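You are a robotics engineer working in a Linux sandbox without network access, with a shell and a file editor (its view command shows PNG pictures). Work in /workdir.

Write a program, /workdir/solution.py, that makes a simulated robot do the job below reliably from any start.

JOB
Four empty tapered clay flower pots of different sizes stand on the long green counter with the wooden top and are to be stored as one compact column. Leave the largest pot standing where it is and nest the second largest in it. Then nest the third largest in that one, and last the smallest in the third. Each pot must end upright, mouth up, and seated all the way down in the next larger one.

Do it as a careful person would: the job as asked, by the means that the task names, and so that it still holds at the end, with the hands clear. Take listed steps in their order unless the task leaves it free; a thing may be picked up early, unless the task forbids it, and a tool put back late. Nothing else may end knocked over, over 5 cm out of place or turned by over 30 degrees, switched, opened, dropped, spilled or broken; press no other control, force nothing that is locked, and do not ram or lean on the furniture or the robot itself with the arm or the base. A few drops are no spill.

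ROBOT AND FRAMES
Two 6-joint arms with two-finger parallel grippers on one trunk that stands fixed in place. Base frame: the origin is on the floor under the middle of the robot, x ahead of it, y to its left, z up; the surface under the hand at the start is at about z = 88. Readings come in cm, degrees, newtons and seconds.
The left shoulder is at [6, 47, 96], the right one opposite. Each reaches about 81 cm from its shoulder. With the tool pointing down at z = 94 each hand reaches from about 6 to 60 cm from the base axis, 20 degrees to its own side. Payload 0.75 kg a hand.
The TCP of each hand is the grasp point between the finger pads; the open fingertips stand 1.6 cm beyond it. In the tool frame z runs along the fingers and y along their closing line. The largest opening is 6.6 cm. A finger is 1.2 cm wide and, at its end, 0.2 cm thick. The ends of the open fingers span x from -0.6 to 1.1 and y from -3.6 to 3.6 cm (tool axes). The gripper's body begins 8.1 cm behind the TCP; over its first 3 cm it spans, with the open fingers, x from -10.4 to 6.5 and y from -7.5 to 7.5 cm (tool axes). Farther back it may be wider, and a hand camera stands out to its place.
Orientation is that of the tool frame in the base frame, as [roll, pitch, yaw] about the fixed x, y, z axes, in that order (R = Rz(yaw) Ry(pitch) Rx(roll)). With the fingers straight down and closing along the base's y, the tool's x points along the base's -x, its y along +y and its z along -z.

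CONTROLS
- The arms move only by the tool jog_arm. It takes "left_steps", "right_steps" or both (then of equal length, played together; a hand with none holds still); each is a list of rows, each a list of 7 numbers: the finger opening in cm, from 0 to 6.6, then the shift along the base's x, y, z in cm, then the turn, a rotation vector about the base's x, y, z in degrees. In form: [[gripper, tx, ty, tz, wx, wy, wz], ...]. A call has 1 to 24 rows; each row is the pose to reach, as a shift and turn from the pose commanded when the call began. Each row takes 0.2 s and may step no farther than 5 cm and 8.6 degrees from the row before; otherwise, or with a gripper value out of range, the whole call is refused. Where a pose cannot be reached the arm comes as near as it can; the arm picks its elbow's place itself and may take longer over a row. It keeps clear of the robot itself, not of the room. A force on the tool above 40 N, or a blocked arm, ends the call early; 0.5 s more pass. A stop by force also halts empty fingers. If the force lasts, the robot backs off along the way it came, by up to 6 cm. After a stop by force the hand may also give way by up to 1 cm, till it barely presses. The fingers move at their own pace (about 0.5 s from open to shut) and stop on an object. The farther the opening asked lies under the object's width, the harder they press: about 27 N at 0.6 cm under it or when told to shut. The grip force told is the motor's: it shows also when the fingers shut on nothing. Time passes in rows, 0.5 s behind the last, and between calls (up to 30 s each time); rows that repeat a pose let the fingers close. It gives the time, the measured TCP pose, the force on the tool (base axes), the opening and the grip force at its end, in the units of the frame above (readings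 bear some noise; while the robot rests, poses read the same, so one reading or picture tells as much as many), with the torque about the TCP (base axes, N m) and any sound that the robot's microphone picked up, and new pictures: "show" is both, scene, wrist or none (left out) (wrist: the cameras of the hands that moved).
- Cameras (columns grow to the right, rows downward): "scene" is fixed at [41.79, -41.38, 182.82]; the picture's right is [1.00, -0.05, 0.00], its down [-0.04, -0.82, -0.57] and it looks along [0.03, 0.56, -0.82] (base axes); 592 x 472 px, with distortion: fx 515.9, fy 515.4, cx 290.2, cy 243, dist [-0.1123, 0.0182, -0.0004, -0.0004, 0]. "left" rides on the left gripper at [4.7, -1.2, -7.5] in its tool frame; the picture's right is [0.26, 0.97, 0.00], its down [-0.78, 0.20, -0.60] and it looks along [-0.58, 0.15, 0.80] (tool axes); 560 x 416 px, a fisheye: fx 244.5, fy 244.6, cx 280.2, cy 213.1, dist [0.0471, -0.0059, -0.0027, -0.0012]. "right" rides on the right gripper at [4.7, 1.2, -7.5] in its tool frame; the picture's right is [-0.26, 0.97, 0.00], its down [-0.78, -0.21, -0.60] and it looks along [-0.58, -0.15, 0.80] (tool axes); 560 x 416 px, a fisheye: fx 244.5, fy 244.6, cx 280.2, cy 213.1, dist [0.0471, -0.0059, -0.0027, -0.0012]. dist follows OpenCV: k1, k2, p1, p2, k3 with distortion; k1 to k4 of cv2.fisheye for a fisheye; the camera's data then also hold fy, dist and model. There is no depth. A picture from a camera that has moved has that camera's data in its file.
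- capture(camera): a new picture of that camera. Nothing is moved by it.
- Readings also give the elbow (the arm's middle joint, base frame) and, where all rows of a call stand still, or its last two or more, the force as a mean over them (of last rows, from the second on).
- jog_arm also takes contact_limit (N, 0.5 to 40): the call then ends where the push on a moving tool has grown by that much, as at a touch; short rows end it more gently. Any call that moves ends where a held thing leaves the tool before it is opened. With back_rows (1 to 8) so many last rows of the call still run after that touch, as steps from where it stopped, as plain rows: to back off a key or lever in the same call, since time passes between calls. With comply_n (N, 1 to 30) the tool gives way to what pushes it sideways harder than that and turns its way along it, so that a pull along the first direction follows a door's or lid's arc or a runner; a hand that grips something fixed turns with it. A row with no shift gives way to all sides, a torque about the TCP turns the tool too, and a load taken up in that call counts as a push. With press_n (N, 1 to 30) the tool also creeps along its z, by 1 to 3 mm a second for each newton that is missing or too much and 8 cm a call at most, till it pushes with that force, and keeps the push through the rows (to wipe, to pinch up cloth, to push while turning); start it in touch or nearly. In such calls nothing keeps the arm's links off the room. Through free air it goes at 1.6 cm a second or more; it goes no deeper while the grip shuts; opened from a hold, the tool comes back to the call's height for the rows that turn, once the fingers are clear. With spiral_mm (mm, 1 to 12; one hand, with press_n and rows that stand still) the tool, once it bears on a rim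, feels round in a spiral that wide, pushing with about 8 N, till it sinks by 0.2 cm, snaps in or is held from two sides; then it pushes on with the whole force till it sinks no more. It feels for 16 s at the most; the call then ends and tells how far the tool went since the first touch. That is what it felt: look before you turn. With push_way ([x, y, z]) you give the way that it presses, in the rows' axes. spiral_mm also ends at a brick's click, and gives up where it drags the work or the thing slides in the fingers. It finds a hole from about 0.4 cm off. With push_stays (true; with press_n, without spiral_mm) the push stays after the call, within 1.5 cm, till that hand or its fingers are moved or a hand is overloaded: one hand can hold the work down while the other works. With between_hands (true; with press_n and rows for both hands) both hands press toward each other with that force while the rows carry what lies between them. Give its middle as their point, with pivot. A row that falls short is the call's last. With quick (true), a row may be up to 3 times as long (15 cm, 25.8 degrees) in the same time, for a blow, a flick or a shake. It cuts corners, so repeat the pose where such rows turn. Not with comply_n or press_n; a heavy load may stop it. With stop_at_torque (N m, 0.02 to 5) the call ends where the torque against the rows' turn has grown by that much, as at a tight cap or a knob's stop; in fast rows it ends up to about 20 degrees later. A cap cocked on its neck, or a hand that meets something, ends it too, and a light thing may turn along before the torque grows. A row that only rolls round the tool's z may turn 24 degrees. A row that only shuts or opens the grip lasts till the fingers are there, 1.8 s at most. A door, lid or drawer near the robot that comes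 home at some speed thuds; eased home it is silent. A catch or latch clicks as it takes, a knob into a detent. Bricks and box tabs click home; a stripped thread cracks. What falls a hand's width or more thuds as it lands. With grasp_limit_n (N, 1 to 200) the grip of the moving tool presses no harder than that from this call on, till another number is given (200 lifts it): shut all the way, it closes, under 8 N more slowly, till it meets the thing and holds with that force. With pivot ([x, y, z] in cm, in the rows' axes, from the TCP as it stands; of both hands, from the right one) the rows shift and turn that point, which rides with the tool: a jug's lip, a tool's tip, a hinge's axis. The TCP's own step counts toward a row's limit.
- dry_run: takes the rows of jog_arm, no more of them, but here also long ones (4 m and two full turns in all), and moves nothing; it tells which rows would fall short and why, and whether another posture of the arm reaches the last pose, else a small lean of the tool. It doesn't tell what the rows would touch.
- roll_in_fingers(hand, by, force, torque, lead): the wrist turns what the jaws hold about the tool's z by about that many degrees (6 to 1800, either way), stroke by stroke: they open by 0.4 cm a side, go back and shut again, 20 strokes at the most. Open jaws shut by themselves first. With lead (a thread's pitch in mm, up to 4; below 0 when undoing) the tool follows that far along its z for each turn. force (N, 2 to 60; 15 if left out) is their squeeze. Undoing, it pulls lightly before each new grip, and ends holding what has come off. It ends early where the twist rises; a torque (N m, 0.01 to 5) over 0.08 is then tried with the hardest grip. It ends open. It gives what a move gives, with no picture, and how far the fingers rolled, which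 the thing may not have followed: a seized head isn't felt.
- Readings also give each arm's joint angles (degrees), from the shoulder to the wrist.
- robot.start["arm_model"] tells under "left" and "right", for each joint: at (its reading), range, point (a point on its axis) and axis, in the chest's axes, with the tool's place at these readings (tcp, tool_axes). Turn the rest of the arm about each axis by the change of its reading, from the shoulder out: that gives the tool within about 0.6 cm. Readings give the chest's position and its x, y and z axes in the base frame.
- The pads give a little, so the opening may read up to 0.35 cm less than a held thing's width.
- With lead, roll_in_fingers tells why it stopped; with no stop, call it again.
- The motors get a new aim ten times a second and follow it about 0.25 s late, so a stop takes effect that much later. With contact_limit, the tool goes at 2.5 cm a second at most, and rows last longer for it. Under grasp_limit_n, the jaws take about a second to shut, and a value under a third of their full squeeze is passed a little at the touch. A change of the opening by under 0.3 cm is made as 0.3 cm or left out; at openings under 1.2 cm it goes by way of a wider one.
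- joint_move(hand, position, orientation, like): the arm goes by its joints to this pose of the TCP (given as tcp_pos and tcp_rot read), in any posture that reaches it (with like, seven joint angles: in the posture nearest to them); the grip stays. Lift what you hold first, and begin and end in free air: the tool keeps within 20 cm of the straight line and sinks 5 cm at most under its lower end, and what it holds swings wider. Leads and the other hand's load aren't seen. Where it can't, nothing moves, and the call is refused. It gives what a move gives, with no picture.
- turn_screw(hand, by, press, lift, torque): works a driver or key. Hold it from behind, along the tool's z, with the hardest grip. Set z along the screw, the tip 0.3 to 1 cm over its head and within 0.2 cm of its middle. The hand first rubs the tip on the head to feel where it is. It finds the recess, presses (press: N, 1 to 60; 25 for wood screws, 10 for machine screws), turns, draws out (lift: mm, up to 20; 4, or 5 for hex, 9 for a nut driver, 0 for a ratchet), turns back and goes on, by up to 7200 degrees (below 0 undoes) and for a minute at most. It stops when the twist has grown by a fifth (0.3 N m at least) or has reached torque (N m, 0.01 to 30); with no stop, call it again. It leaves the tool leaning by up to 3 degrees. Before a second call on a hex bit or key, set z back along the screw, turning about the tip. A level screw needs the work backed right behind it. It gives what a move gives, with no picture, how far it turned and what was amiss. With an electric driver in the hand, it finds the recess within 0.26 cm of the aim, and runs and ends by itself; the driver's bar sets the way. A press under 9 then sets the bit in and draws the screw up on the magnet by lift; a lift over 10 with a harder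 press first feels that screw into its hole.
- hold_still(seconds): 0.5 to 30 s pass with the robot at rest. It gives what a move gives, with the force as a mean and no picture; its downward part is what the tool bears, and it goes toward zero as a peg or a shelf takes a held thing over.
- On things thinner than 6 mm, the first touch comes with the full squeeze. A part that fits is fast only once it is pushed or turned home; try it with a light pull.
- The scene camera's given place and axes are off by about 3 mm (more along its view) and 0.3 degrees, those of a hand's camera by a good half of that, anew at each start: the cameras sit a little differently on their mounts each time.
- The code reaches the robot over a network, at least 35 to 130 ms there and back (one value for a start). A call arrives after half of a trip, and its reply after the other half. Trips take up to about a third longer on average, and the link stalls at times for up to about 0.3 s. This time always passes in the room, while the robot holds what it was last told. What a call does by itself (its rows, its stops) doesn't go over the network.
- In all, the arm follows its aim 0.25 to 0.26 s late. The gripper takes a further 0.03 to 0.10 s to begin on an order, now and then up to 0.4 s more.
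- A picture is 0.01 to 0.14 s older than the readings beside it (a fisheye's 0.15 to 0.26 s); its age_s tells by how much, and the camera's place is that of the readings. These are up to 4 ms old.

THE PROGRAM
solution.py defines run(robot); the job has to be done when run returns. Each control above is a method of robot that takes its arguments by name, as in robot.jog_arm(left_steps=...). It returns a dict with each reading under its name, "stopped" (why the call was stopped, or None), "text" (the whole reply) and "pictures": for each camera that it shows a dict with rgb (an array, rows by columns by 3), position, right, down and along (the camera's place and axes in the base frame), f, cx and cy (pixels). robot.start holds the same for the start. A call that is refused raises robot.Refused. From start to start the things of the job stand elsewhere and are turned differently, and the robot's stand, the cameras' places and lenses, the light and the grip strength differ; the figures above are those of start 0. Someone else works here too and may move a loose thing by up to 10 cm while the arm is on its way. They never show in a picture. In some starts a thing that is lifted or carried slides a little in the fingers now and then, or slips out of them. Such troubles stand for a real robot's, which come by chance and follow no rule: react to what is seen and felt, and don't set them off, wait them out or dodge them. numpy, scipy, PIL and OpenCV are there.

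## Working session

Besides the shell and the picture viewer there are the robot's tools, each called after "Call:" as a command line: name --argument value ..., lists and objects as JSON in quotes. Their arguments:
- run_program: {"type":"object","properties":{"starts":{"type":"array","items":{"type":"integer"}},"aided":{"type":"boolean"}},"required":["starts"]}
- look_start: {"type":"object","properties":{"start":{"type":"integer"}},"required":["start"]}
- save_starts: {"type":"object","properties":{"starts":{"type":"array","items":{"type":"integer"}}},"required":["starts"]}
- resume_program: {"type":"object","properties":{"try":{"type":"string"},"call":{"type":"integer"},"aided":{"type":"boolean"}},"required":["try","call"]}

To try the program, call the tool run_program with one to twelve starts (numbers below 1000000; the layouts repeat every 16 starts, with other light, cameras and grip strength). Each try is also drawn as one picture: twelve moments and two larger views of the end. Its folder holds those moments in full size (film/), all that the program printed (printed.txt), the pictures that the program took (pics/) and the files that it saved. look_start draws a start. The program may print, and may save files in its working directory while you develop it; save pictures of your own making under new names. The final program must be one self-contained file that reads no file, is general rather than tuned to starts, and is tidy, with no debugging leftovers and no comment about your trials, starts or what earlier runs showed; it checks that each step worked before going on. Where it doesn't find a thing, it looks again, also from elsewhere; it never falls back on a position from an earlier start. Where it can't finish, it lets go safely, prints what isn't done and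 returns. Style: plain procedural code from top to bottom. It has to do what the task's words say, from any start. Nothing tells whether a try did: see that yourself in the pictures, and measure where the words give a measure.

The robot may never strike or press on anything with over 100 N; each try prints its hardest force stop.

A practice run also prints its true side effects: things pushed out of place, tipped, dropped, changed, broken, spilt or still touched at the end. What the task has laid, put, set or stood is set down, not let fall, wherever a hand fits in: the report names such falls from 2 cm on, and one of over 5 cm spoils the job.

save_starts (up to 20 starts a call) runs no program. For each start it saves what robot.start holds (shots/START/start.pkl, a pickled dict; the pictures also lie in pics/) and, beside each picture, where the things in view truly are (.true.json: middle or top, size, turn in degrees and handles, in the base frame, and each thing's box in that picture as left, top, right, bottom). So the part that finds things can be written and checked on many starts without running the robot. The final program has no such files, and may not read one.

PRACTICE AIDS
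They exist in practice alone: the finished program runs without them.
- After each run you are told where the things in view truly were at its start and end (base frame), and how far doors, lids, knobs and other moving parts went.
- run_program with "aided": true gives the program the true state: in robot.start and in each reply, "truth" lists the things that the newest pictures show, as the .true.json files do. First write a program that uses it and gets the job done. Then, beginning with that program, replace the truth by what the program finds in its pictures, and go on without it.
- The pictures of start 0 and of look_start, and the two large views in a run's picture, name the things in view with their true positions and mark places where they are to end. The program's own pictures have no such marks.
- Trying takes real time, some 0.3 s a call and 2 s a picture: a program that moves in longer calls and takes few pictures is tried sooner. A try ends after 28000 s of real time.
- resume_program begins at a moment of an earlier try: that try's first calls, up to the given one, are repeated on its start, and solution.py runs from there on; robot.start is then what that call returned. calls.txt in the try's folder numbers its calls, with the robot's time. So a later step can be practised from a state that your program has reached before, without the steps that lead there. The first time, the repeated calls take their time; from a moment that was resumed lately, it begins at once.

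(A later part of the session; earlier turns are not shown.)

Call:
run_program --starts '[100,101,102,103,104,105,106,107,108,109,110,111]'

```text
start 100: the program ran to its end; ended at 233 s after 146 calls; force stops 0; side effects: none; picture: runs/045_start100/film.png
truly, at the start (base frame, cm): clay pot middle [33.7, 1.9, 92.0], turned -3.0 degrees; clay pot middle [66.2, -16.6, 91.1], turned -90.0 degrees; clay pot top [33.7, 1.9, 88.5], turned -3.0 degrees; clay pot middle [40.4, -10.9, 90.7], turned 79.0 degrees; clay pot top [66.2, -16.6, 88.5], turned -90.0 degrees; batter jug middle [41.9, 44.8, 93.0], turned 30.0 degrees; clay pot middle [52.5, 0.2, 92.9], turned 113.0 degrees; waffle iron lid middle [52.8, 72.0, 98.0], turned to -0.0 degrees (shut 0.0, open 105.0); waffle iron middle [54.5, 72.0, 92.7], turned -90.0 degrees
truly, at the end (base frame, cm): clay pot middle [52.9, 0.5, 92.9], turned 23.0 degrees; clay pot top [52.9, 0.5, 88.5], turned 113.0 degrees; clay pot middle [52.9, 0.5, 92.6], turned -67.0 degrees; clay pot top [52.9, 0.6, 89.4], turned 23.0 degrees; clay pot middle [52.9, 0.5, 94.0], turned 68.0 degrees; clay pot top [52.9, 0.5, 89.9], turned -67.0 degrees; batter jug middle [41.9, 44.8, 93.0], turned 30.0 degrees; kettle lid middle [60.1, -63.5, 109.5], turned to -0.0 degrees (shut 0.0, open 82.0); slice of bread middle [37.4, -73.0, 88.7]; kettle switch middle [50.3, -68.7, 91.8], turned to 0.0 degrees (shut 0.0, open 14.0); waffle iron lid middle [52.8, 72.0, 98.0], turned to -0.0 degrees (shut 0.0, open 105.0); kettle middle [60.0, -66.3, 99.4], turned -90.0 degrees; kettle base middle [60.0, -63.2, 89.1], turned -90.0 degrees; waffle iron middle [54.5, 72.0, 92.7], turned -90.0 degrees
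truly, parts that move: waffle iron lid turns from 0 (shut) to 105 (open) degrees: -0 at the start, -0 to -0 on the way, -0 at the end; coffee mill crank turns from 0 (shut) to 360 (open) degrees: 0 at the start, 0 to 0 on the way, 0 at the end; Bougies drawer slides from 0 (shut) to 409 (open) mm: 0 at the start, 0 to 0 on the way, 0 at the end; kettle lid turns from 0 (shut) to 82 (open) degrees: -0 at the start, -0 to -0 on the way, -0 at the end; Bouchons drawer slides from 0 (shut) to 409 (open) mm: 0 at the start, 0 to 0 on the way, 0 at the end; Serviettes drawer slides from 0 (shut) to 409 (open) mm: 0 at the start, 0 to 0 on the way, 0 at the end; kettle switch turns from 0 (shut) to 14 (open) degrees: 0 at the start, 0 to 0 on the way, 0 at the end

start 101: the program ran to its end; ended at 240 s after 147 calls; force stops 0; side effects: none; picture: runs/045_start101/film.png
truly, at the start (base frame, cm): clay pot middle [36.6, 15.0, 92.0], turned 40.0 degrees; clay pot top [54.9, 0.4, 88.5], turned -89.0 degrees; clay pot middle [57.0, -12.5, 91.1], turned 159.0 degrees; clay pot top [36.6, 15.0, 88.5], turned 40.0 degrees; clay pot middle [38.8, -5.9, 90.7], turned 25.0 degrees; clay pot top [57.0, -12.5, 88.5], turned 159.0 degrees; clay pot middle [54.9, 0.4, 92.9], turned -89.0 degrees; coffee mill crank middle [70.5, -18.8, 109.5], turned to 0.0 degrees (shut 0.0, open 360.0)
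truly, at the end (base frame, cm): clay pot middle [54.2, 0.3, 92.9], turned 4.0 degrees; clay pot top [54.2, 0.3, 88.5], turned -86.0 degrees; clay pot middle [54.2, 0.3, 92.6], turned 139.0 degrees; clay pot top [54.3, 0.3, 89.4], turned 4.0 degrees; clay pot middle [54.2, 0.3, 94.0], turned 4.0 degrees; clay pot top [54.2, 0.3, 89.9], turned 139.0 degrees; batter jug middle [41.9, 54.8, 93.0], turned 30.0 degrees; slice of bread middle [37.4, -63.0, 88.7]; kettle lid middle [60.1, -53.5, 109.5], turned to -0.0 degrees (shut 0.0, open 82.0); kettle switch middle [50.3, -58.7, 91.8], turned to 0.0 degrees (shut 0.0, open 14.0); kettle middle [60.0, -56.3, 99.4], turned -90.0 degrees; kettle base middle [60.0, -53.2, 89.1], turned -90.0 degrees; slice of bread middle [37.4, -78.0, 88.7]
truly, parts that move: coffee mill crank turns from 0 (shut) to 360 (open) degrees: 0 at the start, 0 to 0 on the way, 0 at the end; kettle lid turns from 0 (shut) to 82 (open) degrees: -0 at the start, -0 to -0 on the way, -0 at the end; Bougies drawer slides from 0 (shut) to 409 (open) mm: 0 at the start, 0 to 0 on the way, 0 at the end; kettle switch turns from 0 (shut) to 14 (open) degrees: 0 at the start, 0 to 0 on the way, 0 at the end; Bouchons drawer slides from 0 (shut) to 409 (open) mm: 0 at the start, 0 to 0 on the way, 0 at the end; Moules drawer slides from 0 (shut) to 409 (open) mm: 0 at the start, 0 to 0 on the way, 0 at the end

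start 102: the program ran to its end; ended at 294 s after 199 calls; force stops 0; side effects: none; picture: runs/045_start102/film.png
truly, at the start (base frame, cm): clay pot middle [33.6, 0.7, 92.0], turned 96.0 degrees; clay pot middle [64.3, -35.3, 91.1], turned -152.0 degrees; clay pot top [33.6, 0.7, 88.5], turned 96.0 degrees; clay pot middle [49.3, -19.8, 90.7], turned 27.0 degrees; clay pot top [64.3, -35.3, 88.5], turned -152.0 degrees; batter jug middle [41.9, 44.8, 93.0], turned 30.0 degrees; waffle iron lid middle [52.8, 72.0, 98.0], turned to -0.0 degrees (shut 0.0, open 105.0); coffee mill crank middle [70.5, -28.8, 109.5], turned to 0.0 degrees (shut 0.0, open 360.0); waffle iron middle [54.5, 72.0, 92.7], turned -90.0 degrees; clay pot middle [59.2, -5.1, 92.9], turned 173.0 degrees
truly, at the end (base frame, cm): clay pot middle [59.0, -5.0, 92.9], turned 118.0 degrees; clay pot middle [59.0, -5.0, 92.6], turned -152.0 degrees; clay pot middle [59.0, -5.0, 93.9], turned 28.0 degrees; batter jug middle [41.9, 44.8, 93.0], turned 30.0 degrees; kettle lid middle [60.1, -63.6, 109.5], turned to -0.0 degrees (shut 0.0, open 82.0); slice of bread middle [37.4, -73.0, 88.7]; waffle iron lid middle [52.8, 72.0, 98.0], turned to -0.0 degrees (shut 0.0, open 105.0); kettle middle [60.0, -66.4, 99.4], turned -90.0 degrees; waffle iron middle [54.5, 72.0, 92.7], turned -90.0 degrees; kettle base middle [60.0, -63.2, 89.1], turned -90.0 degrees
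truly, parts that move: waffle iron lid turns from 0 (shut) to 105 (open) degrees: -0 at the start, -0 to -0 on the way, -0 at the end; coffee mill crank turns from 0 (shut) to 360 (open) degrees: 0 at the start, 0 to 0 on the way, 0 at the end; Bougies drawer slides from 0 (shut) to 409 (open) mm: 0 at the start, 0 to 0 on the way, 0 at the end; kettle lid turns from 0 (shut) to 82 (open) degrees: -0 at the start, -0 to -0 on the way, -0 at the end; Moules drawer slides from 0 (shut) to 409 (open) mm: 0 at the start, 0 to 0 on the way, 0 at the end; Bouchons drawer slides from 0 (shut) to 409 (open) mm: 0 at the start, 0 to 0 on the way, 0 at the end; waffle iron switch turns from 0 (shut) to 48 (open) degrees: 0 at the start, 0 to 0 on the way, 0 at the end

start 103: the program ran to its end; ended at 200 s after 131 calls; force stops 0; side effects: none; picture: runs/045_start103/film.png
truly, at the start (base frame, cm): clay pot middle [37.6, -3.9, 92.0], turned -115.0 degrees; clay pot middle [63.9, -33.9, 91.1], turned -96.0 degrees; clay pot top [37.6, -3.9, 88.5], turned -115.0 degrees; clay pot middle [36.1, -21.4, 90.7], turned -45.0 degrees; clay pot top [63.9, -33.9, 88.5], turned -96.0 degrees; batter jug middle [41.9, 39.8, 93.0], turned 30.0 degrees; clay pot middle [50.7, -10.3, 92.9], turned 92.0 degrees; waffle iron lid middle [52.8, 67.0, 98.0], turned to -0.0 degrees (shut 0.0, open 105.0); coffee mill crank middle [70.5, -33.8, 109.5], turned to 0.0 degrees (shut 0.0, open 360.0); waffle iron middle [54.5, 67.0, 92.7], turned -90.0 degrees
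truly, at the end (base frame, cm): clay pot middle [51.1, -10.1, 92.9], turned -94.0 degrees; clay pot top [51.1, -10.1, 88.5], turned 86.0 degrees; clay pot top [51.1, -10.1, 89.4], turned -94.0 degrees; clay pot middle [51.1, -10.1, 94.0], turned -94.0 degrees; clay pot top [51.1, -10.1, 89.9], turned -139.0 degrees; batter jug middle [41.9, 39.8, 93.0], turned 30.0 degrees; waffle iron lid middle [52.8, 67.0, 98.0], turned to -0.0 degrees (shut 0.0, open 105.0); kettle lid middle [60.1, -68.5, 109.5], turned to -0.0 degrees (shut 0.0, open 82.0); waffle iron middle [54.5, 67.0, 92.7], turned -90.0 degrees; slice of bread middle [37.4, -78.0, 88.7]; kettle switch middle [50.3, -73.7, 91.8], turned to 0.0 degrees (shut 0.0, open 14.0); kettle middle [60.0, -71.3, 99.4], turned -90.0 degrees; coffee mill crank middle [70.5, -33.8, 109.5], turned to 0.0 degrees (shut 0.0, open 360.0)
truly, parts that move: waffle iron lid turns from 0 (shut) to 105 (open) degrees: -0 at the start, -0 to -0 on the way, -0 at the end; coffee mill crank turns from 0 (shut) to 360 (open) degrees: 0 at the start, 0 to 0 on the way, 0 at the end; Bougies drawer slides from 0 (shut) to 409 (open) mm: 0 at the start, 0 to 0 on the way, 0 at the end; Moules drawer slides from 0 (shut) to 409 (open) mm: 0 at the start, 0 to 0 on the way, 0 at the end; Bouchons drawer slides from 0 (shut) to 409 (open) mm: 0 at the start, 0 to 0 on the way, 0 at the end; waffle iron switch turns from 0 (shut) to 48 (open) degrees: 0 at the start, 0 to 0 on the way, 0 at the end; kettle lid turns from 0 (shut) to 82 (open) degrees: -0 at the start, -0 to -0 on the way, -0 at the end; kettle switch turns from 0 (shut) to 14 (open) degrees: 0 at the start, 0 to 0 on the way, 0 at the end

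start 104: the program ran to its end; ended at 220 s after 135 calls; force stops 0; side effects: none; picture: runs/045_start104/film.png
truly, at the start (base frame, cm): clay pot middle [32.8, 4.8, 92.0], turned -7.0 degrees; clay pot top [46.6, -5.0, 88.5], turned 82.0 degrees; clay pot middle [50.2, -28.8, 91.1], turned 179.0 degrees; clay pot top [32.8, 4.8, 88.5], turned -7.0 degrees; clay pot middle [36.1, -31.2, 90.7], turned -96.0 degrees; clay pot top [50.2, -28.8, 88.5], turned 179.0 degrees; batter jug middle [36.9, 39.8, 93.0], turned 30.0 degrees; waffle iron lid middle [47.8, 67.0, 98.0], turned to -0.0 degrees (shut 0.0, open 105.0); clay pot middle [46.6, -5.0, 92.9], turned 82.0 degrees; waffle iron middle [49.5, 67.0, 92.7], turned -90.0 degrees; coffee mill crank middle [65.5, -33.8, 109.5], turned to 0.0 degrees (shut 0.0, open 360.0); cream jug middle [62.6, 32.6, 94.0], turned 10.0 degrees
truly, at the end (base frame, cm): clay pot middle [47.0, -7.7, 92.9], turned -46.0 degrees; clay pot top [47.0, -7.7, 88.5], turned 89.0 degrees; clay pot middle [47.0, -7.7, 92.6], turned 179.0 degrees; clay pot top [47.0, -7.7, 89.4], turned -46.0 degrees; clay pot middle [47.0, -7.7, 94.0], turned -91.0 degrees; clay pot top [47.0, -7.7, 89.9], turned 179.0 degrees; batter jug middle [36.9, 39.8, 93.0], turned 30.0 degrees; waffle iron lid middle [47.8, 67.0, 98.0], turned to -0.0 degrees (shut 0.0, open 105.0); kettle lid middle [55.1, -68.5, 109.5], turned to -0.0 degrees (shut 0.0, open 82.0); waffle iron middle [49.5, 67.0, 92.7], turned -90.0 degrees; kettle switch middle [45.3, -73.7, 91.8], turned to 0.0 degrees (shut 0.0, open 14.0); coffee mill crank middle [65.5, -33.8, 109.5], turned to 0.0 degrees (shut 0.0, open 360.0); kettle middle [55.0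, -71.3, 99.4], turned -90.0 degrees; slice of bread middle [32.4, -78.0, 88.7]; kettle base middle [55.0, -68.2, 89.1], turned -90.0 degrees; cream jug middle [62.6, 32.6, 94.0], turned 10.0 degrees
truly, parts that move: waffle iron lid turns from 0 (shut) to 105 (open) degrees: -0 at the start, -0 to -0 on the way, -0 at the end; coffee mill crank turns from 0 (shut) to 360 (open) degrees: 0 at the start, 0 to 0 on the way, 0 at the end; Bougies drawer slides from 0 (shut) to 409 (open) mm: 0 at the start, 0 to 0 on the way, 0 at the end; kettle lid turns from 0 (shut) to 82 (open) degrees: -0 at the start, -0 to -0 on the way, -0 at the end; Bouchons drawer slides from 0 (shut) to 409 (open) mm: 0 at the start, 0 to 0 on the way, 0 at the end; Moules drawer slides from 0 (shut) to 409 (open) mm: 0 at the start, 0 to 0 on the way, 0 at the end; waffle iron switch turns from 0 (shut) to 48 (open) degrees: 0 at the start, 0 to 0 on the way, 0 at the end; Serviettes drawer slides from 0 (shut) to 409 (open) mm: 0 at the start, 0 to 0 on the way, 0 at the end

start 105: the program ran to its end; ended at 315 s after 192 calls; force stops 0; side effects: none; picture: runs/045_start105/film.png
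truly, at the start (base frame, cm): clay pot middle [28.4, 22.9, 92.0], turned -5.0 degrees; clay pot middle [59.9, -18.3, 91.1], turned 87.0 degrees; clay pot top [28.4, 22.9, 88.5], turned -5.0 degrees; clay pot middle [36.5, -1.6, 90.7], turned 126.0 degrees; clay pot top [59.9, -18.3, 88.5], turned 87.0 degrees; clay pot middle [54.0, 6.4, 92.9], turned -35.0 degrees; coffee mill crank middle [65.5, -13.8, 109.5], turned to 0.0 degrees (shut 0.0, open 360.0)
truly, at the end (base frame, cm): clay pot middle [53.7, 7.0, 92.9], turned 4.0 degrees; clay pot top [53.7, 7.0, 88.5], turned -41.0 degrees; clay pot middle [53.7, 7.0, 92.6], turned 94.0 degrees; clay pot top [53.6, 7.0, 89.4], turned 4.0 degrees; clay pot middle [53.7, 7.1, 94.0], turned 139.0 degrees; clay pot top [53.7, 7.0, 89.9], turned 94.0 degrees; kettle switch middle [44.2, -49.2, 91.8], turned to 0.0 degrees (shut 0.0, open 14.0); kettle lid middle [55.2, -48.9, 109.5], turned to -0.0 degrees (shut 0.0, open 82.0); slice of bread middle [32.4, -58.0, 88.7]; kettle middle [53.9, -51.4, 99.4], turned -116.0 degrees; slice of bread middle [32.4, -73.0, 88.7]; kettle base middle [55.1, -48.1, 89.1], turned -92.0 degrees
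truly, parts that move: coffee mill crank turns from 0 (shut) to 360 (open) degrees: 0 at the start, 0 to 0 on the way, 0 at the end; Bouchons drawer slides from 0 (shut) to 409 (open) mm: 0 at the start, 0 to 0 on the way, 0 at the end; kettle lid turns from 0 (shut) to 82 (open) degrees: -0 at the start, -0 to -0 on the way, -0 at the end; kettle switch turns from 0 (shut) to 14 (open) degrees: 0 at the start, 0 to 0 on the way, 0 at the end; Bougies drawer slides from 0 (shut) to 409 (open) mm: 0 at the start, 0 to 0 on the way, 0 at the end

start 106: the program ran to its end; ended at 394 s after 237 calls; force stops 0; side effects: none; picture: runs/045_start106/film.png
truly, at the start (base frame, cm): clay pot middle [42.0, 9.2, 92.0], turned -125.0 degrees; clay pot middle [72.7, -15.3, 91.1], turned 154.0 degrees; clay pot top [42.0, 9.2, 88.5], turned -125.0 degrees; clay pot middle [55.8, -15.9, 90.7], turned 131.0 degrees; clay pot top [72.7, -15.3, 88.5], turned 154.0 degrees; batter jug middle [46.9, 59.8, 93.0], turned 30.0 degrees
truly, at the end (base frame, cm): clay pot middle [59.7, 5.9, 92.9], turned -126.0 degrees; clay pot top [59.7, 5.9, 88.5], turned -171.0 degrees; clay pot middle [59.7, 5.9, 92.6], turned 144.0 degrees; clay pot top [59.7, 5.9, 89.4], turned -126.0 degrees; clay pot middle [59.7, 5.9, 94.0], turned 144.0 degrees; clay pot top [59.7, 6.0, 89.9], turned 144.0 degrees; slice of bread middle [42.4, -58.0, 88.7]; kettle switch middle [55.3, -53.7, 91.8], turned to 0.0 degrees (shut 0.0, open 14.0); kettle lid middle [65.1, -48.5, 109.5], turned to -0.0 degrees (shut 0.0, open 82.0); slice of bread middle [42.4, -73.0, 88.7]; kettle middle [65.0, -51.3, 99.4], turned -90.0 degrees; kettle base middle [65.0, -48.2, 89.1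], turned -90.0 degrees
truly, parts that move: kettle lid turns from 0 (shut) to 82 (open) degrees: -0 at the start, -0 to -0 on the way, -0 at the end; coffee mill crank turns from 0 (shut) to 360 (open) degrees: 0 at the start, 0 to 0 on the way, 0 at the end; kettle switch turns from 0 (shut) to 14 (open) degrees: 0 at the start, 0 to 0 on the way, 0 at the end; Bougies drawer slides from 0 (shut) to 409 (open) mm: 0 at the start, 0 to 0 on the way, 0 at the end; Moules drawer slides from 0 (shut) to 409 (open) mm: 0 at the start, 0 to 0 on the way, 0 at the end

start 107: the program ran to its end; ended at 227 s after 131 calls; force stops 0; side effects: none; picture: runs/045_start107/film.png
truly, at the start (base frame, cm): clay pot middle [34.3, 8.6, 92.0], turned 1.0 degrees; clay pot middle [55.6, -20.2, 91.1], turned 134.0 degrees; clay pot top [34.3, 8.6, 88.5], turned 1.0 degrees; clay pot middle [35.7, -8.3, 90.7], turned 39.0 degrees; clay pot top [55.6, -20.2, 88.5], turned 134.0 degrees; batter jug middle [41.9, 54.8, 93.0], turned 30.0 degrees; clay pot middle [52.9, 2.9, 92.9], turned 11.0 degrees; coffee mill crank middle [70.5, -18.8, 109.5], turned to 0.0 degrees (shut 0.0, open 360.0)
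truly, at the end (base frame, cm): clay pot middle [52.5, 2.6, 92.9], turned 9.0 degrees; clay pot top [52.5, 2.6, 88.5], turned 9.0 degrees; clay pot middle [52.5, 2.6, 92.6], turned 144.0 degrees; clay pot top [52.5, 2.6, 89.4], turned 9.0 degrees; clay pot middle [52.5, 2.6, 94.0], turned 54.0 degrees; clay pot top [52.5, 2.6, 89.9], turned 144.0 degrees; batter jug middle [41.9, 54.8, 93.0], turned 30.0 degrees; slice of bread middle [37.4, -63.0, 88.7]; kettle lid middle [60.1, -53.5, 109.5], turned to -0.0 degrees (shut 0.0, open 82.0); kettle switch middle [50.3, -58.7, 91.8], turned to 0.0 degrees (shut 0.0, open 14.0); kettle middle [60.0, -56.3, 99.4], turned -90.0 degrees; kettle base middle [60.0, -53.2, 89.1], turned -90.0 degrees; slice of bread middle [37.4, -78.0, 88.7]
truly, parts that move: coffee mill crank turns from 0 (shut) to 360 (open) degrees: 0 at the start, 0 to 0 on the way, 0 at the end; kettle lid turns from 0 (shut) to 82 (open) degrees: -0 at the start, -0 to -0 on the way, -0 at the end; Bougies drawer slides from 0 (shut) to 409 (open) mm: 0 at the start, 0 to 0 on the way, 0 at the end; kettle switch turns from 0 (shut) to 14 (open) degrees: 0 at the start, 0 to 0 on the way, 0 at the end; Bouchons drawer slides from 0 (shut) to 409 (open) mm: 0 at the start, 0 to 0 on the way, 0 at the end; Moules drawer slides from 0 (shut) to 409 (open) mm: 0 at the start, 0 to 0 on the way, 0 at the end

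start 108: the program ran to its end; ended at 217 s after 132 calls; force stops 0; side effects: none; picture: runs/045_start108/film.png
truly, at the start (base frame, cm): clay pot middle [29.8, 20.4, 92.0], turned 89.0 degrees; clay pot top [45.0, 6.1, 88.5], turned 110.0 degrees; clay pot middle [49.5, -16.7, 91.1], turned -134.0 degrees; clay pot top [29.8, 20.4, 88.5], turned 89.0 degrees; clay pot middle [28.7, -6.3, 90.7], turned -138.0 degrees; clay pot top [49.5, -16.7, 88.5], turned -134.0 degrees; clay pot middle [45.0, 6.1, 92.9], turned 110.0 degrees; coffee mill crank middle [65.5, -23.8, 109.5], turned to 0.0 degrees (shut 0.0, open 360.0)
truly, at the end (base frame, cm): clay pot middle [45.4, 6.3, 92.9], turned 111.0 degrees; clay pot top [45.4, 6.3, 88.5], turned 111.0 degrees; clay pot middle [45.4, 6.3, 92.6], turned -114.0 degrees; clay pot top [45.4, 6.4, 89.4], turned 111.0 degrees; clay pot middle [45.4, 6.4, 94.0], turned -114.0 degrees; clay pot top [45.4, 6.4, 89.9], turned -114.0 degrees; batter jug middle [36.9, 49.8, 93.0], turned 30.0 degrees; kettle lid middle [55.1, -58.5, 109.5], turned to -0.0 degrees (shut 0.0, open 82.0); kettle switch middle [45.3, -63.7, 91.8], turned to 0.0 degrees (shut 0.0, open 14.0); slice of bread middle [32.4, -68.0, 88.7]; kettle middle [55.0, -61.3, 99.4], turned -90.0 degrees; kettle base middle [55.0, -58.2, 89.1], turned -90.0 degrees; slice of bread middle [32.4, -83.0, 88.7]; coffee mill crank middle [65.5, -23.8, 109.5], turned to 0.0 degrees (shut 0.0, open 360.0)
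truly, parts that move: coffee mill crank turns from 0 (shut) to 360 (open) degrees: 0 at the start, 0 to 0 on the way, 0 at the end; waffle iron lid turns from 0 (shut) to 105 (open) degrees: -0 at the start, -0 to -0 on the way, -0 at the end; kettle lid turns from 0 (shut) to 82 (open) degrees: -0 at the start, -0 to -0 on the way, -0 at the end; Bougies drawer slides from 0 (shut) to 409 (open) mm: 0 at the start, 0 to 0 on the way, 0 at the end; kettle switch turns from 0 (shut) to 14 (open) degrees: 0 at the start, 0 to 0 on the way, 0 at the end; Bouchons drawer slides from 0 (shut) to 409 (open) mm: 0 at the start, 0 to 0 on the way, 0 at the end; Serviettes drawer slides from 0 (shut) to 409 (open) mm: 0 at the start, 0 to 0 on the way, 0 at the end

start 109: the program ran to its end; ended at 173 s after 109 calls; force stops 0; side effects: none; picture: runs/045_start109/film.png
truly, at the start (base frame, cm): clay pot middle [29.4, 4.8, 92.0], turned 1.0 degrees; clay pot middle [56.4, -30.0, 91.1], turned 97.0 degrees; clay pot top [29.4, 4.8, 88.5], turned 1.0 degrees; clay pot middle [39.9, -38.2, 90.7], turned -70.0 degrees; clay pot top [56.4, -30.0, 88.5], turned 97.0 degrees; waffle iron lid middle [47.8, 57.0, 98.0], turned to -0.0 degrees (shut 0.0, open 105.0); batter jug middle [36.9, 29.8, 93.0], turned 30.0 degrees; clay pot middle [48.3, -14.5, 92.9], turned 15.0 degrees; waffle iron middle [49.5, 57.0, 92.7], turned -90.0 degrees; coffee mill crank middle [65.6, -43.8, 109.5], turned to 0.0 degrees (shut 0.0, open 360.0)
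truly, at the end (base frame, cm): clay pot middle [48.5, -14.2, 92.9], turned -24.0 degrees; clay pot top [48.5, -14.3, 88.5], turned 21.0 degrees; clay pot middle [48.5, -14.2, 92.6], turned 111.0 degrees; clay pot top [48.5, -14.2, 89.4], turned -24.0 degrees; clay pot middle [48.5, -14.3, 93.9], turned -24.0 degrees; clay pot top [48.5, -14.2, 89.9], turned 111.0 degrees; waffle iron lid middle [47.8, 57.0, 98.0], turned to -0.0 degrees (shut 0.0, open 105.0); batter jug middle [36.9, 29.8, 93.0], turned 30.0 degrees; waffle iron middle [49.5, 57.0, 92.7], turned -90.0 degrees; coffee mill crank middle [65.6, -43.8, 109.5], turned to 0.0 degrees (shut 0.0, open 360.0); kettle lid middle [55.1, -78.5, 109.5], turned to -0.0 degrees (shut 0.0, open 82.0); clay pot middle [48.5, -14.3, 92.9], turned 21.0 degrees; Bougies drawer middle [49.3, -45.0, 75.6], slid to 0.0 (shut 0.0, open 40.9)
truly, parts that move: waffle iron lid turns from 0 (shut) to 105 (open) degrees: -0 at the start, -0 to -0 on the way, -0 at the end; coffee mill crank turns from 0 (shut) to 360 (open) degrees: 0 at the start, 0 to 0 on the way, 0 at the end; Bougies drawer slides from 0 (shut) to 409 (open) mm: 0 at the start, 0 to 0 on the way, 0 at the end; Bouchons drawer slides from 0 (shut) to 409 (open) mm: 0 at the start, 0 to 0 on the way, 0 at the end; Serviettes drawer slides from 0 (shut) to 409 (open) mm: 0 at the start, 0 to 0 on the way, 0 at the end; waffle iron switch turns from 0 (shut) to 48 (open) degrees: 0 at the start, 0 to 0 on the way, 0 at the end; Moules drawer slides from 0 (shut) to 409 (open) mm: 0 at the start, 0 to 0 on the way, 0 at the end; kettle lid turns from 0 (shut) to 82 (open) degrees: -0 at the start, -0 to -0 on the way, -0 at the end

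start 110: the program ran to its end; ended at 242 s after 153 calls; force stops 0; side effects: none; picture: runs/045_start110/film.png
truly, at the start (base frame, cm): clay pot middle [43.5, 9.3, 92.0], turned 173.0 degrees; clay pot middle [54.1, -21.8, 91.1], turned 129.0 degrees; clay pot top [43.5, 9.3, 88.5], turned 173.0 degrees; clay pot middle [29.8, -22.5, 90.7], turned 175.0 degrees; clay pot top [54.1, -21.8, 88.5], turned 129.0 degrees; clay pot middle [48.0, -4.6, 92.9], turned 90.0 degrees; coffee mill crank middle [65.5, -23.8, 109.5], turned to 0.0 degrees (shut 0.0, open 360.0)
truly, at the end (base frame, cm): clay pot middle [47.8, -3.8, 92.9], turned -170.0 degrees; clay pot top [47.8, -3.8, 88.5], turned 100.0 degrees; clay pot middle [47.8, -3.8, 92.6], turned 100.0 degrees; clay pot top [47.8, -3.9, 89.4], turned -170.0 degrees; clay pot middle [47.8, -3.8, 93.8], turned 145.0 degrees; clay pot top [47.8, -3.8, 89.9], turned 100.0 degrees; batter jug middle [36.9, 49.8, 93.0], turned 30.0 degrees; kettle lid middle [55.1, -58.5, 109.5], turned to -0.0 degrees (shut 0.0, open 82.0); kettle switch middle [45.3, -63.7, 91.8], turned to 0.0 degrees (shut 0.0, open 14.0); slice of bread middle [32.4, -68.0, 88.7]; kettle middle [55.0, -61.3, 99.4], turned -90.0 degrees; kettle base middle [55.0, -58.2, 89.1], turned -90.0 degrees; waffle iron lid middle [47.8, 77.0, 98.0], turned to -0.0 degrees (shut 0.0, open 105.0); cream jug middle [62.6, 42.6, 94.0], turned 10.0 degrees; slice of bread middle [32.4, -83.0, 88.7]; coffee mill crank middle [65.5, -23.8, 109.5], turned to 0.0 degrees (shut 0.0, open 360.0)
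truly, parts that move: coffee mill crank turns from 0 (shut) to 360 (open) degrees: 0 at the start, 0 to 0 on the way, 0 at the end; waffle iron lid turns from 0 (shut) to 105 (open) degrees: -0 at the start, -0 to -0 on the way, -0 at the end; kettle lid turns from 0 (shut) to 82 (open) degrees: -0 at the start, -0 to -0 on the way, -0 at the end; kettle switch turns from 0 (shut) to 14 (open) degrees: 0 at the start, 0 to 0 on the way, 0 at the end; Bougies drawer slides from 0 (shut) to 409 (open) mm: 0 at the start, 0 to 0 on the way, 0 at the end; Moules drawer slides from 0 (shut) to 409 (open) mm: 0 at the start, 0 to 0 on the way, 0 at the end; Bouchons drawer slides from 0 (shut) to 409 (open) mm: 0 at the start, 0 to 0 on the way, 0 at the end; Serviettes drawer slides from 0 (shut) to 409 (open) mm: 0 at the start, 0 to 0 on the way, 0 at the end

start 111: the program ran to its end; ended at 211 s after 134 calls; force stops 0; side effects: none; picture: runs/045_start111/film.png
truly, at the start (base frame, cm): clay pot middle [32.3, 6.8, 92.0], turned 70.0 degrees; clay pot top [45.5, -12.3, 88.5], turned -23.0 degrees; clay pot middle [68.2, -17.5, 91.1], turned -28.0 degrees; clay pot top [32.3, 6.8, 88.5], turned 70.0 degrees; clay pot middle [32.6, -18.0, 90.7], turned 6.0 degrees; clay pot top [68.2, -17.5, 88.5], turned -28.0 degrees; batter jug middle [36.9, 39.8, 93.0], turned 30.0 degrees; clay pot middle [45.5, -12.3, 92.9], turned -23.0 degrees; waffle iron lid middle [47.8, 67.0, 98.0], turned to -0.0 degrees (shut 0.0, open 105.0); waffle iron middle [49.5, 67.0, 92.7], turned -90.0 degrees; coffee mill crank middle [65.5, -33.8, 109.5], turned to 0.0 degrees (shut 0.0, open 360.0); cream jug middle [62.6, 32.6, 94.0], turned 10.0 degrees
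truly, at the end (base frame, cm): clay pot middle [46.3, -12.4, 92.9], turned 59.0 degrees; clay pot top [46.3, -12.4, 88.5], turned -31.0 degrees; clay pot middle [46.4, -12.4, 92.6], turned -31.0 degrees; clay pot top [46.4, -12.4, 89.4], turned 59.0 degrees; clay pot middle [46.3, -12.4, 94.0], turned 14.0 degrees; clay pot top [46.4, -12.4, 89.9], turned -31.0 degrees; batter jug middle [36.9, 39.8, 93.0], turned 30.0 degrees; waffle iron lid middle [47.8, 67.0, 98.0], turned to -0.0 degrees (shut 0.0, open 105.0); kettle lid middle [55.1, -68.5, 109.5], turned to -0.0 degrees (shut 0.0, open 82.0); waffle iron middle [49.5, 67.0, 92.7], turned -90.0 degrees; kettle switch middle [45.3, -73.7, 91.8], turned to 0.0 degrees (shut 0.0, open 14.0); kettle middle [55.0, -71.3, 99.4], turned -90.0 degrees; slice of bread middle [32.4, -78.0, 88.7]; coffee mill crank middle [65.5, -33.8, 109.5], turned to 0.0 degrees (shut 0.0, open 360.0); kettle base middle [55.0, -68.2, 89.1], turned -90.0 degrees; cream jug middle [62.6, 32.6, 94.0], turned 10.0 degrees
truly, parts that move: waffle iron lid turns from 0 (shut) to 105 (open) degrees: -0 at the start, -0 to -0 on the way, -0 at the end; coffee mill crank turns from 0 (shut) to 360 (open) degrees: 0 at the start, 0 to 0 on the way, 0 at the end; Bougies drawer slides from 0 (shut) to 409 (open) mm: 0 at the start, 0 to 0 on the way, 0 at the end; Bouchons drawer slides from 0 (shut) to 409 (open) mm: 0 at the start, 0 to 0 on the way, 0 at the end; Serviettes drawer slides from 0 (shut) to 409 (open) mm: 0 at the start, 0 to 0 on the way, 0 at the end; waffle iron switch turns from 0 (shut) to 48 (open) degrees: 0 at the start, 0 to 0 on the way, 0 at the end; Moules drawer slides from 0 (shut) to 409 (open) mm: 0 at the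 start, 0 to 0 on the way, 0 at the end; kettle lid turns from 0 (shut) to 82 (open) degrees: -0 at the start, -0 to -0 on the way, -0 at the end
```

```bash
cd /workdir; ls runs/045_start105 runs/045_start105/film; cat runs/045_start105/printed.txt; for r in runs/045_start1*; do echo "$r: $(cat $r/printed.txt | wc -c)"; done; cut -c1-200 runs/045_start105/calls.txt | head -30; cat dev/sm.py | head -60
```

```text
runs/045_start105:
calls.txt
film
film.png
pics
printed.txt
solution.py

runs/045_start105/film:
00_0s.png
01_13s.png
02_41s.png
03_64s.png
04_84s.png
05_101s.png
06_118s.png
07_150s.png
08_180s.png
09_225s.png
10_280s.png
11_315s.png
runs/045_start100: 0
runs/045_start101: 0
runs/045_start102: 0
runs/045_start103: 0
runs/045_start104: 0
runs/045_start105: 0
runs/045_start106: 0
runs/045_start107: 0
runs/045_start108: 0
runs/045_start109: 0
runs/045_start110: 0
runs/045_start111: 0
1 0.1 s capture
2 1.1 s capture
3 5.8 s jog_arm
4 7.0 s jog_arm
5 11.7 s jog_arm
6 11.8 s capture
7 13.3 s jog_arm
8 16.0 s jog_arm
9 16.1 s capture
10 21.3 s jog_arm
11 22.9 s jog_arm
12 24.3 s jog_arm
13 29.4 s jog_arm
14 31.0 s jog_arm
15 31.1 s capture
16 33.8 s jog_arm
17 35.4 s jog_arm
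18 35.5 s capture
19 37.5 s jog_arm
20 39.1 s jog_arm
21 40.7 s jog_arm
22 40.9 s capture
23 44.7 s jog_arm
24 45.9 s jog_arm
25 46.0 s capture
26 47.3 s jog_arm
27 49.7 s jog_arm
28 51.3 s jog_arm
29 56.0 s jog_arm
30 57.6 s jog_arm
import pickle,sys,glob,re,numpy as np
for f in sorted(sum([glob.glob(f'/workdir/runs/{a}*/log.pkl') for a in sys.argv[1:]],[]),key=lambda f:(f.split('/')[-2][:3],int(f.split('start')[1].split('/')[0]))):
    L=pickle.load(open(f,'rb')); r=f.split('/')[-2]; T=open(f.replace('log.pkl','trace.txt')).read(); P={}; P0={}; jumps=[]
    for e in L:
        if e[0]=='view' and e[4]:
            for t in e[4]:
                if t['name']=='clay pot' and 'centre' in t: D=round(t['size'][0]); P[D]=t; P0.setdefault(D,t)
    z=' '.join(f"{D}:{P[D]['centre'][2]:.1f}"+('' if np.hypot(*(np.array(P[D]['centre'])-P[11]['centre'])[:2])<1 else '(out t%s)'%P[D]['tilt']) for D in(9,7,6) if D in P) if 11 in P else ''
    mv=f"{np.hypot(*(np.array(P[11]['centre'])-P0[11]['centre'])[:2]):.1f}cm {(P[11]['yaw']-P0[11]['yaw']+180)%360-180:.0f}deg" if 11 in P else ''
    c=lambda s:len(re.findall(s,T))
    ev={k:c(v) for k,v in dict(slip=r'STOP[^|]*left the tool',force=r'STOP[^|]*force on the tool passed',reach='out of reach',sightF='sight: False',followF='follow: False',travelF='travel: failed',pinchF='pinch: False',none=r'column: \S+ none',err='Traceback',moved='MOVED',twist='close_in<twist').items() if c(v)}
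    print(r,f"L{int(r.split('start')[1])%16}",z,'col',mv,'pinches',c(r'set_fingers: 0.0'),'moves',c('plan_move'),ev or '',open(f.replace('log.pkl','printed.txt')).read().strip()[:80].replace('\n',' '))
```

View /workdir/runs/045_start105/film.png

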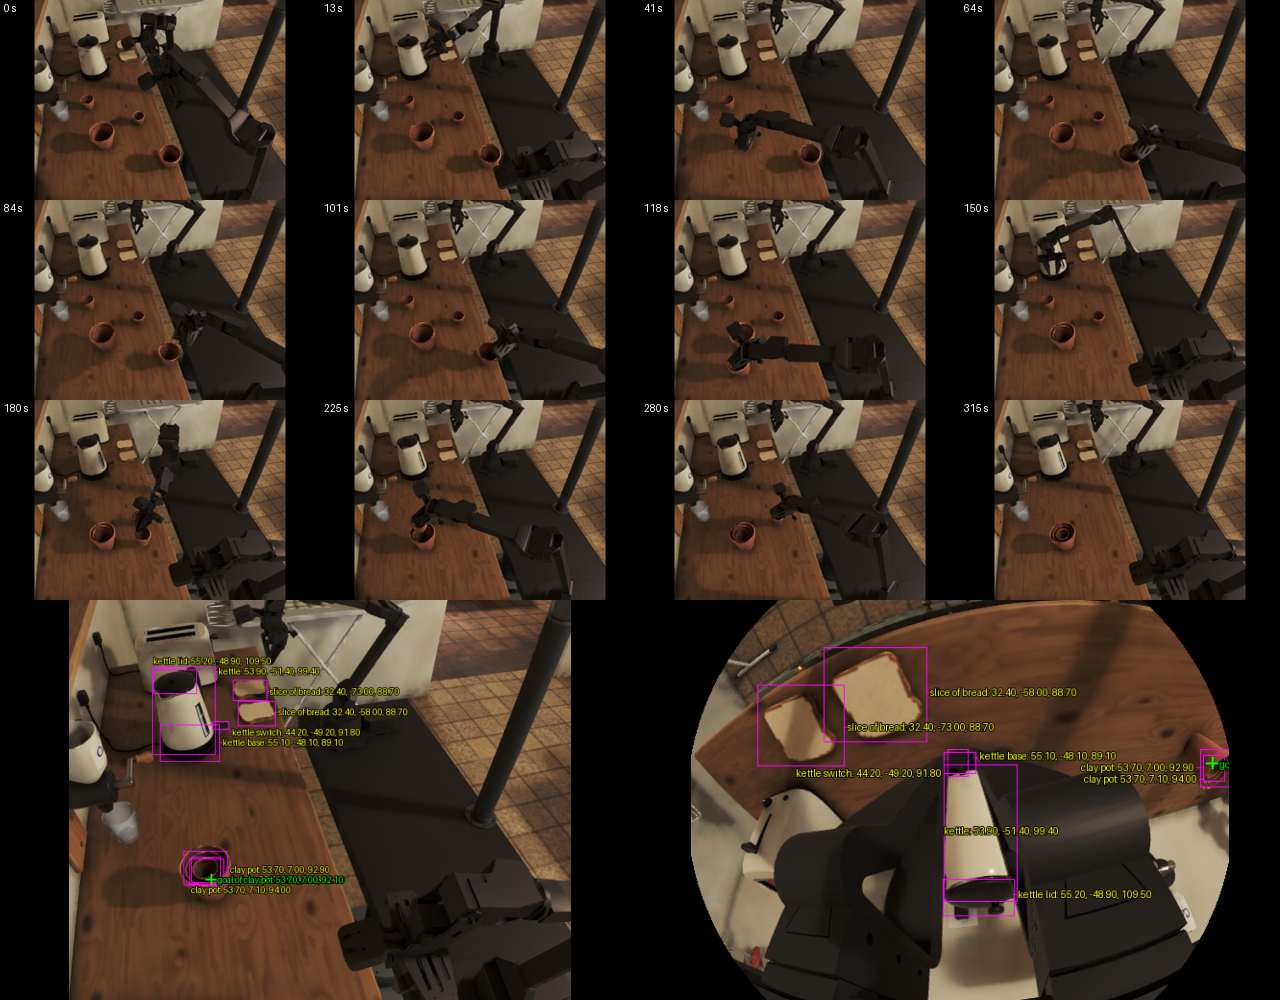

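```bash
cd /workdir && python - <<'E'
from PIL import Image
ims=[Image.open(f'runs/045_start105/film/{n}.png').convert('RGB') for n in ('06_118s','07_150s','08_180s')]
print(ims[0].size)
W,H=ims[0].size
out=Image.new('RGB',(1500,560))
for i,im in enumerate(ims):
    c=im.crop((0,0,int(W*0.62),int(H*0.62)))
    out.paste(c.resize((500,int(500*c.size[1]/c.size[0]))),(500*i,0))
out.crop((0,0,1500,420)).save('tmp/a.png')
E
awk '$2>135 && $2<175' runs/045_start105/calls.txt; ls runs/045_start105/pics | head -80 | tr '\n' ' '; cat dev/x_debug.py
```

```text
(640, 400)
86 135.4 s jog_arm
87 135.5 s capture
88 142.0 s jog_arm
89 143.6 s jog_arm
90 145.0 s jog_arm
91 150.4 s jog_arm
92 153.0 s jog_arm
93 155.4 s jog_arm
94 159.5 s jog_arm
95 161.1 s jog_arm
96 161.2 s capture
97 164.1 s jog_arm
98 165.7 s jog_arm
99 165.8 s capture
100 167.9 s jog_arm
101 167.9 s capture
102 169.6 s jog_arm
103 169.7 s capture
104 172.0 s jog_arm
105 173.8 s jog_arm
106 173.9 s capture
000_left.json 000_left.png 000_right.json 000_right.png 000_scene.json 000_scene.png 001_scene.json 001_scene.png 002_scene.json 002_scene.png 007_right.json 007_right.png 011_right.json 011_right.png 019_left.json 019_left.png 023_left.json 023_left.png 028_left.json 028_left.png 032_left.json 032_left.png 040_left.json 040_left.png 043_left.json 043_left.png 047_left.json 047_left.png 050_left.json 050_left.png 055_left.json 055_left.png 057_left.json 057_left.png 060_scene.json 060_scene.png 062_left.json 062_left.png 066_scene.json 066_scene.png 070_left.json 070_left.png 075_left.json 075_left.png 077_left.json 077_left.png 081_left.json 081_left.png 086_left.json 086_left.png 088_left.json 088_left.png 090_scene.json 090_scene.png 092_left.json 092_left.png 095_left.json 095_left.png 097_left.json 097_left.png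 100_left.json 100_left.png 107_left.json 107_left.png 119_right.json 119_right.png 122_right.json 122_right.png 124_right.json 124_right.png 127_scene.json 127_scene.png 130_right.json 130_right.png 134_right.json 134_right.png 147_left.json 147_left.png 149_left.json 149_left.png import pickle as _pickle, sys as _sys, traceback as _tb, time as _time
_LOG=[]; _ST={}; _TXT=[]
def _p(*a): _TXT.append(' '.join(str(x) for x in a))
def _f(v,n=1): return '['+' '.join(f'{x:.{n}f}' for x in v)+']'
def _where():
    f=_sys._getframe(2); o=[]
    while f and len(o)<3:
        if not f.f_code.co_name.startswith('_') : o.append(f.f_code.co_name)
        f=f.f_back
    return '<'.join(o)
def _truth(T):
    o=''
    for t in sorted([t for t in T or [] if t['name']=='clay pot' and 'centre' in t],key=lambda t:-t['size'][0]): o+=f" {t['size'][0]:.0f}:{_f(t['centre'])}t{t.get('tilt')}y{t['yaw']:.0f}"
    return o
def _rel(D):
    P={round(t['size'][0]):t for t in _ST['robot'].truth or [] if t['name']=='clay pot' and 'centre' in t}
    if 11 not in P or D not in P: return ''
    d=np.array(P[D]['centre'])-P[11]['centre']+(.45*D-4.95)*UP
    return f" true {_f(d)} col {_f(P[11]['centre'][:2])}y{P[11]['yaw']:.0f} t{P[D]['tilt']} dyaw {(P[D]['yaw']-P[11]['yaw']+22.5)%45-22.5:.0f}"
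class _Robot:
    def __init__(s,r): s.r=r; s.start=r.start; s.Refused=r.Refused; s.n=0; s.truth=None
    def __getattr__(s,name):
        def call(**k):
            o=getattr(s.r,name)(**k); s.n+=1; s.truth=o.get('truth') or s.truth
            if name!='capture':
                h='left' if 'left_steps' in k else 'right'
                _LOG.append(('call',s.n,name,k,{a:b for a,b in o.items() if a not in('pictures','truth')}))
                if o['stopped'] or 'out of reach' in o['text']: _p(f'#{s.n} STOP',o['stopped'],'|',o['text'][o['text'].find('chest axes'):].split('\n',1)[-1][:160].replace('\n',' '),_where())
            return o
        return call
_mv=make_view
def make_view(shot,*a):
    v=_mv(shot,*a); v['id']=len(_LOG); r=_ST['robot']
    _LOG.append(('view',r.n,{k:x for k,x in shot.items()},a,r.truth,_where())); _p(f"#{r.n} view {v['id']} {_where()}",f'tcp {_f(a[0][0])} open {a[2]}' if a else '',_truth(r.truth)); return v
_rf=refit
def refit(view,pot,doubt,lean,mask,rim_only=False):
    t=_time.time(); f=_rf(view,pot,doubt,lean,mask)
    _LOG.append(('fit',view['id'],pot,doubt,lean,np.packbits(mask>0),rim_only,f,_where()))
    _p(f"     fit {pot['size']:.0f} {_where()} at {_f(f['mouth'],2)} d {_f(f['mouth']-pot['mouth'],2)} ax {_f(np.degrees(f['axis'][:2]))} m {f['match']:.2f} n {f['support']:.0f} {_time.time()-t:.1f}s"); return f
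def _wrap(name,show):
    g=globals()[name]
    def _w(*a,**k):
        o=g(*a,**k); m=show(o,*a,**k)
        if m: _p(f"#{_ST['robot'].n} {name}:",m)
        return o
    globals()[name]=_w
_wrap('plan_move',lambda m,s,D:'none' if m is None else f"{D} {m['hand']} t{angle(UP,-m['held']['axis']):.0f}{'-' if m['held']['axis'][0]>0 else ''} s{-np.sign(m['held']['mouth'][1]):.0f} o{m['opening']} c{m['cost']:.0f} h{_az(m['pick_heading'])}>{_az(m['put_heading'])} nest {m['nesting']} goal {_f(m['goal']['mouth'])}")
_wrap('find_mill',lambda o,v:f'{_f(o[0])} {o[1]:.2f}')
_wrap('find_front',lambda o,v:f'{o:.1f}')
_wrap('lookouts',lambda o,*a:' '.join(_f(p[0]) for p in o))
_wrap('find_glass',lambda o,v,m:f'{_f(o[0][:2])} {o[1]:.2f}')
_wrap('find_pots',lambda o,*a:' '.join(f"{D:.0f}{'' if is_upright(p) else 'L'+_az(p['axis'])}:{_f(middle_of(p)[:2])}{p['score']:.2f}" for D,p in o.items()) or 'none')
_fr=finger_room
_wrap('finger_room',lambda o,s,p:f'{o:.2f}')
_wrap('look_into_column',lambda o,s,h,D:f'{D} '+('none' if o is None else f'{o:.2f}')+_rel(D))
_wrap('find_rim',lambda o,*a:_f(o,2))
_az=lambda w:f'{np.degrees(np.arctan2(w[1],w[0])):.0f}'
_wrap('plan_pinch',lambda m,s,*a:f"{m['hand']} c{m['cost']:.0f} t{angle(UP,-m['held']['axis']):.0f} h{_az(m['pick_heading'])}")
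_dr=drive
def drive(s,h,path,step=2.5,free=True):
    p0=hand_pose(s,h)[0]; o=_dr(s,h,path,step,free); m=hand_pose(s,h)[0]-path[-1][0]
    _LOG.append(('drive',_ST['robot'].n,h,path[-1][0]-p0,m,s['play'][h],free,_where()))
    if not free: _p(f"#{_ST['robot'].n} touch: miss {_f(m)} F {_f(s['reading'][h+'_contact_force'],0)} {_where()}")
    return o
_wrap('adjust',lambda o,*a:'' if o else 'False')
_wrap('follow',lambda o,*a:'' if o else 'False')
_wrap('sight',lambda o,*a:'' if o else 'False')
_wrap('reach',lambda o,s,h,path,*a,**k:'' if o else f"failed miss {_f(hand_pose(s,h)[0]-path[-1][0])} {_where()}")
_wrap('travel',lambda o,*a:'' if o else 'failed')
_wrap('set_fingers',lambda o,s,h,w,f=200:f"{w} f{f} -> {s['reading'][h+'_opening']} lean {_f(turn_between(np.eye(3),s['lean'][h]))} az {_az(np.cross(hand_pose(s,h)[1][:,1],UP))}" if w<2 else '')
for _n in ('pinch','pick','close_in','settle','nest'): _wrap(_n,lambda o,*a:str(o))
_nm=note_moves
def note_moves(s,D):
    b=dict(s['pots']); _nm(s,D)
    for k,p in s['pots'].items():
        if p is not b[k]: _p(f"#{_ST['robot'].n} MOVED {k}",_f(b[k]['mouth']),_f(p['mouth']),_truth(_ST['robot'].truth))
_run=run
def run(robot):
    _ST['robot']=_Robot(robot)
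    try: _run(_ST['robot'])
    except Exception: print(_tb.format_exc()[-600:]); _p(_tb.format_exc())
    finally:
        T=robot.capture(camera='scene').get('truth'); _p('END',_truth(T))
        for e in _LOG:
            if e[0]=='view': e[2]['rgb']=cv2.imencode('.png',e[2]['rgb'])[1]
        _pickle.dump(_LOG,open('log.pkl','wb')); open('trace.txt','w').write('\n'.join(_TXT)+'\n')
```

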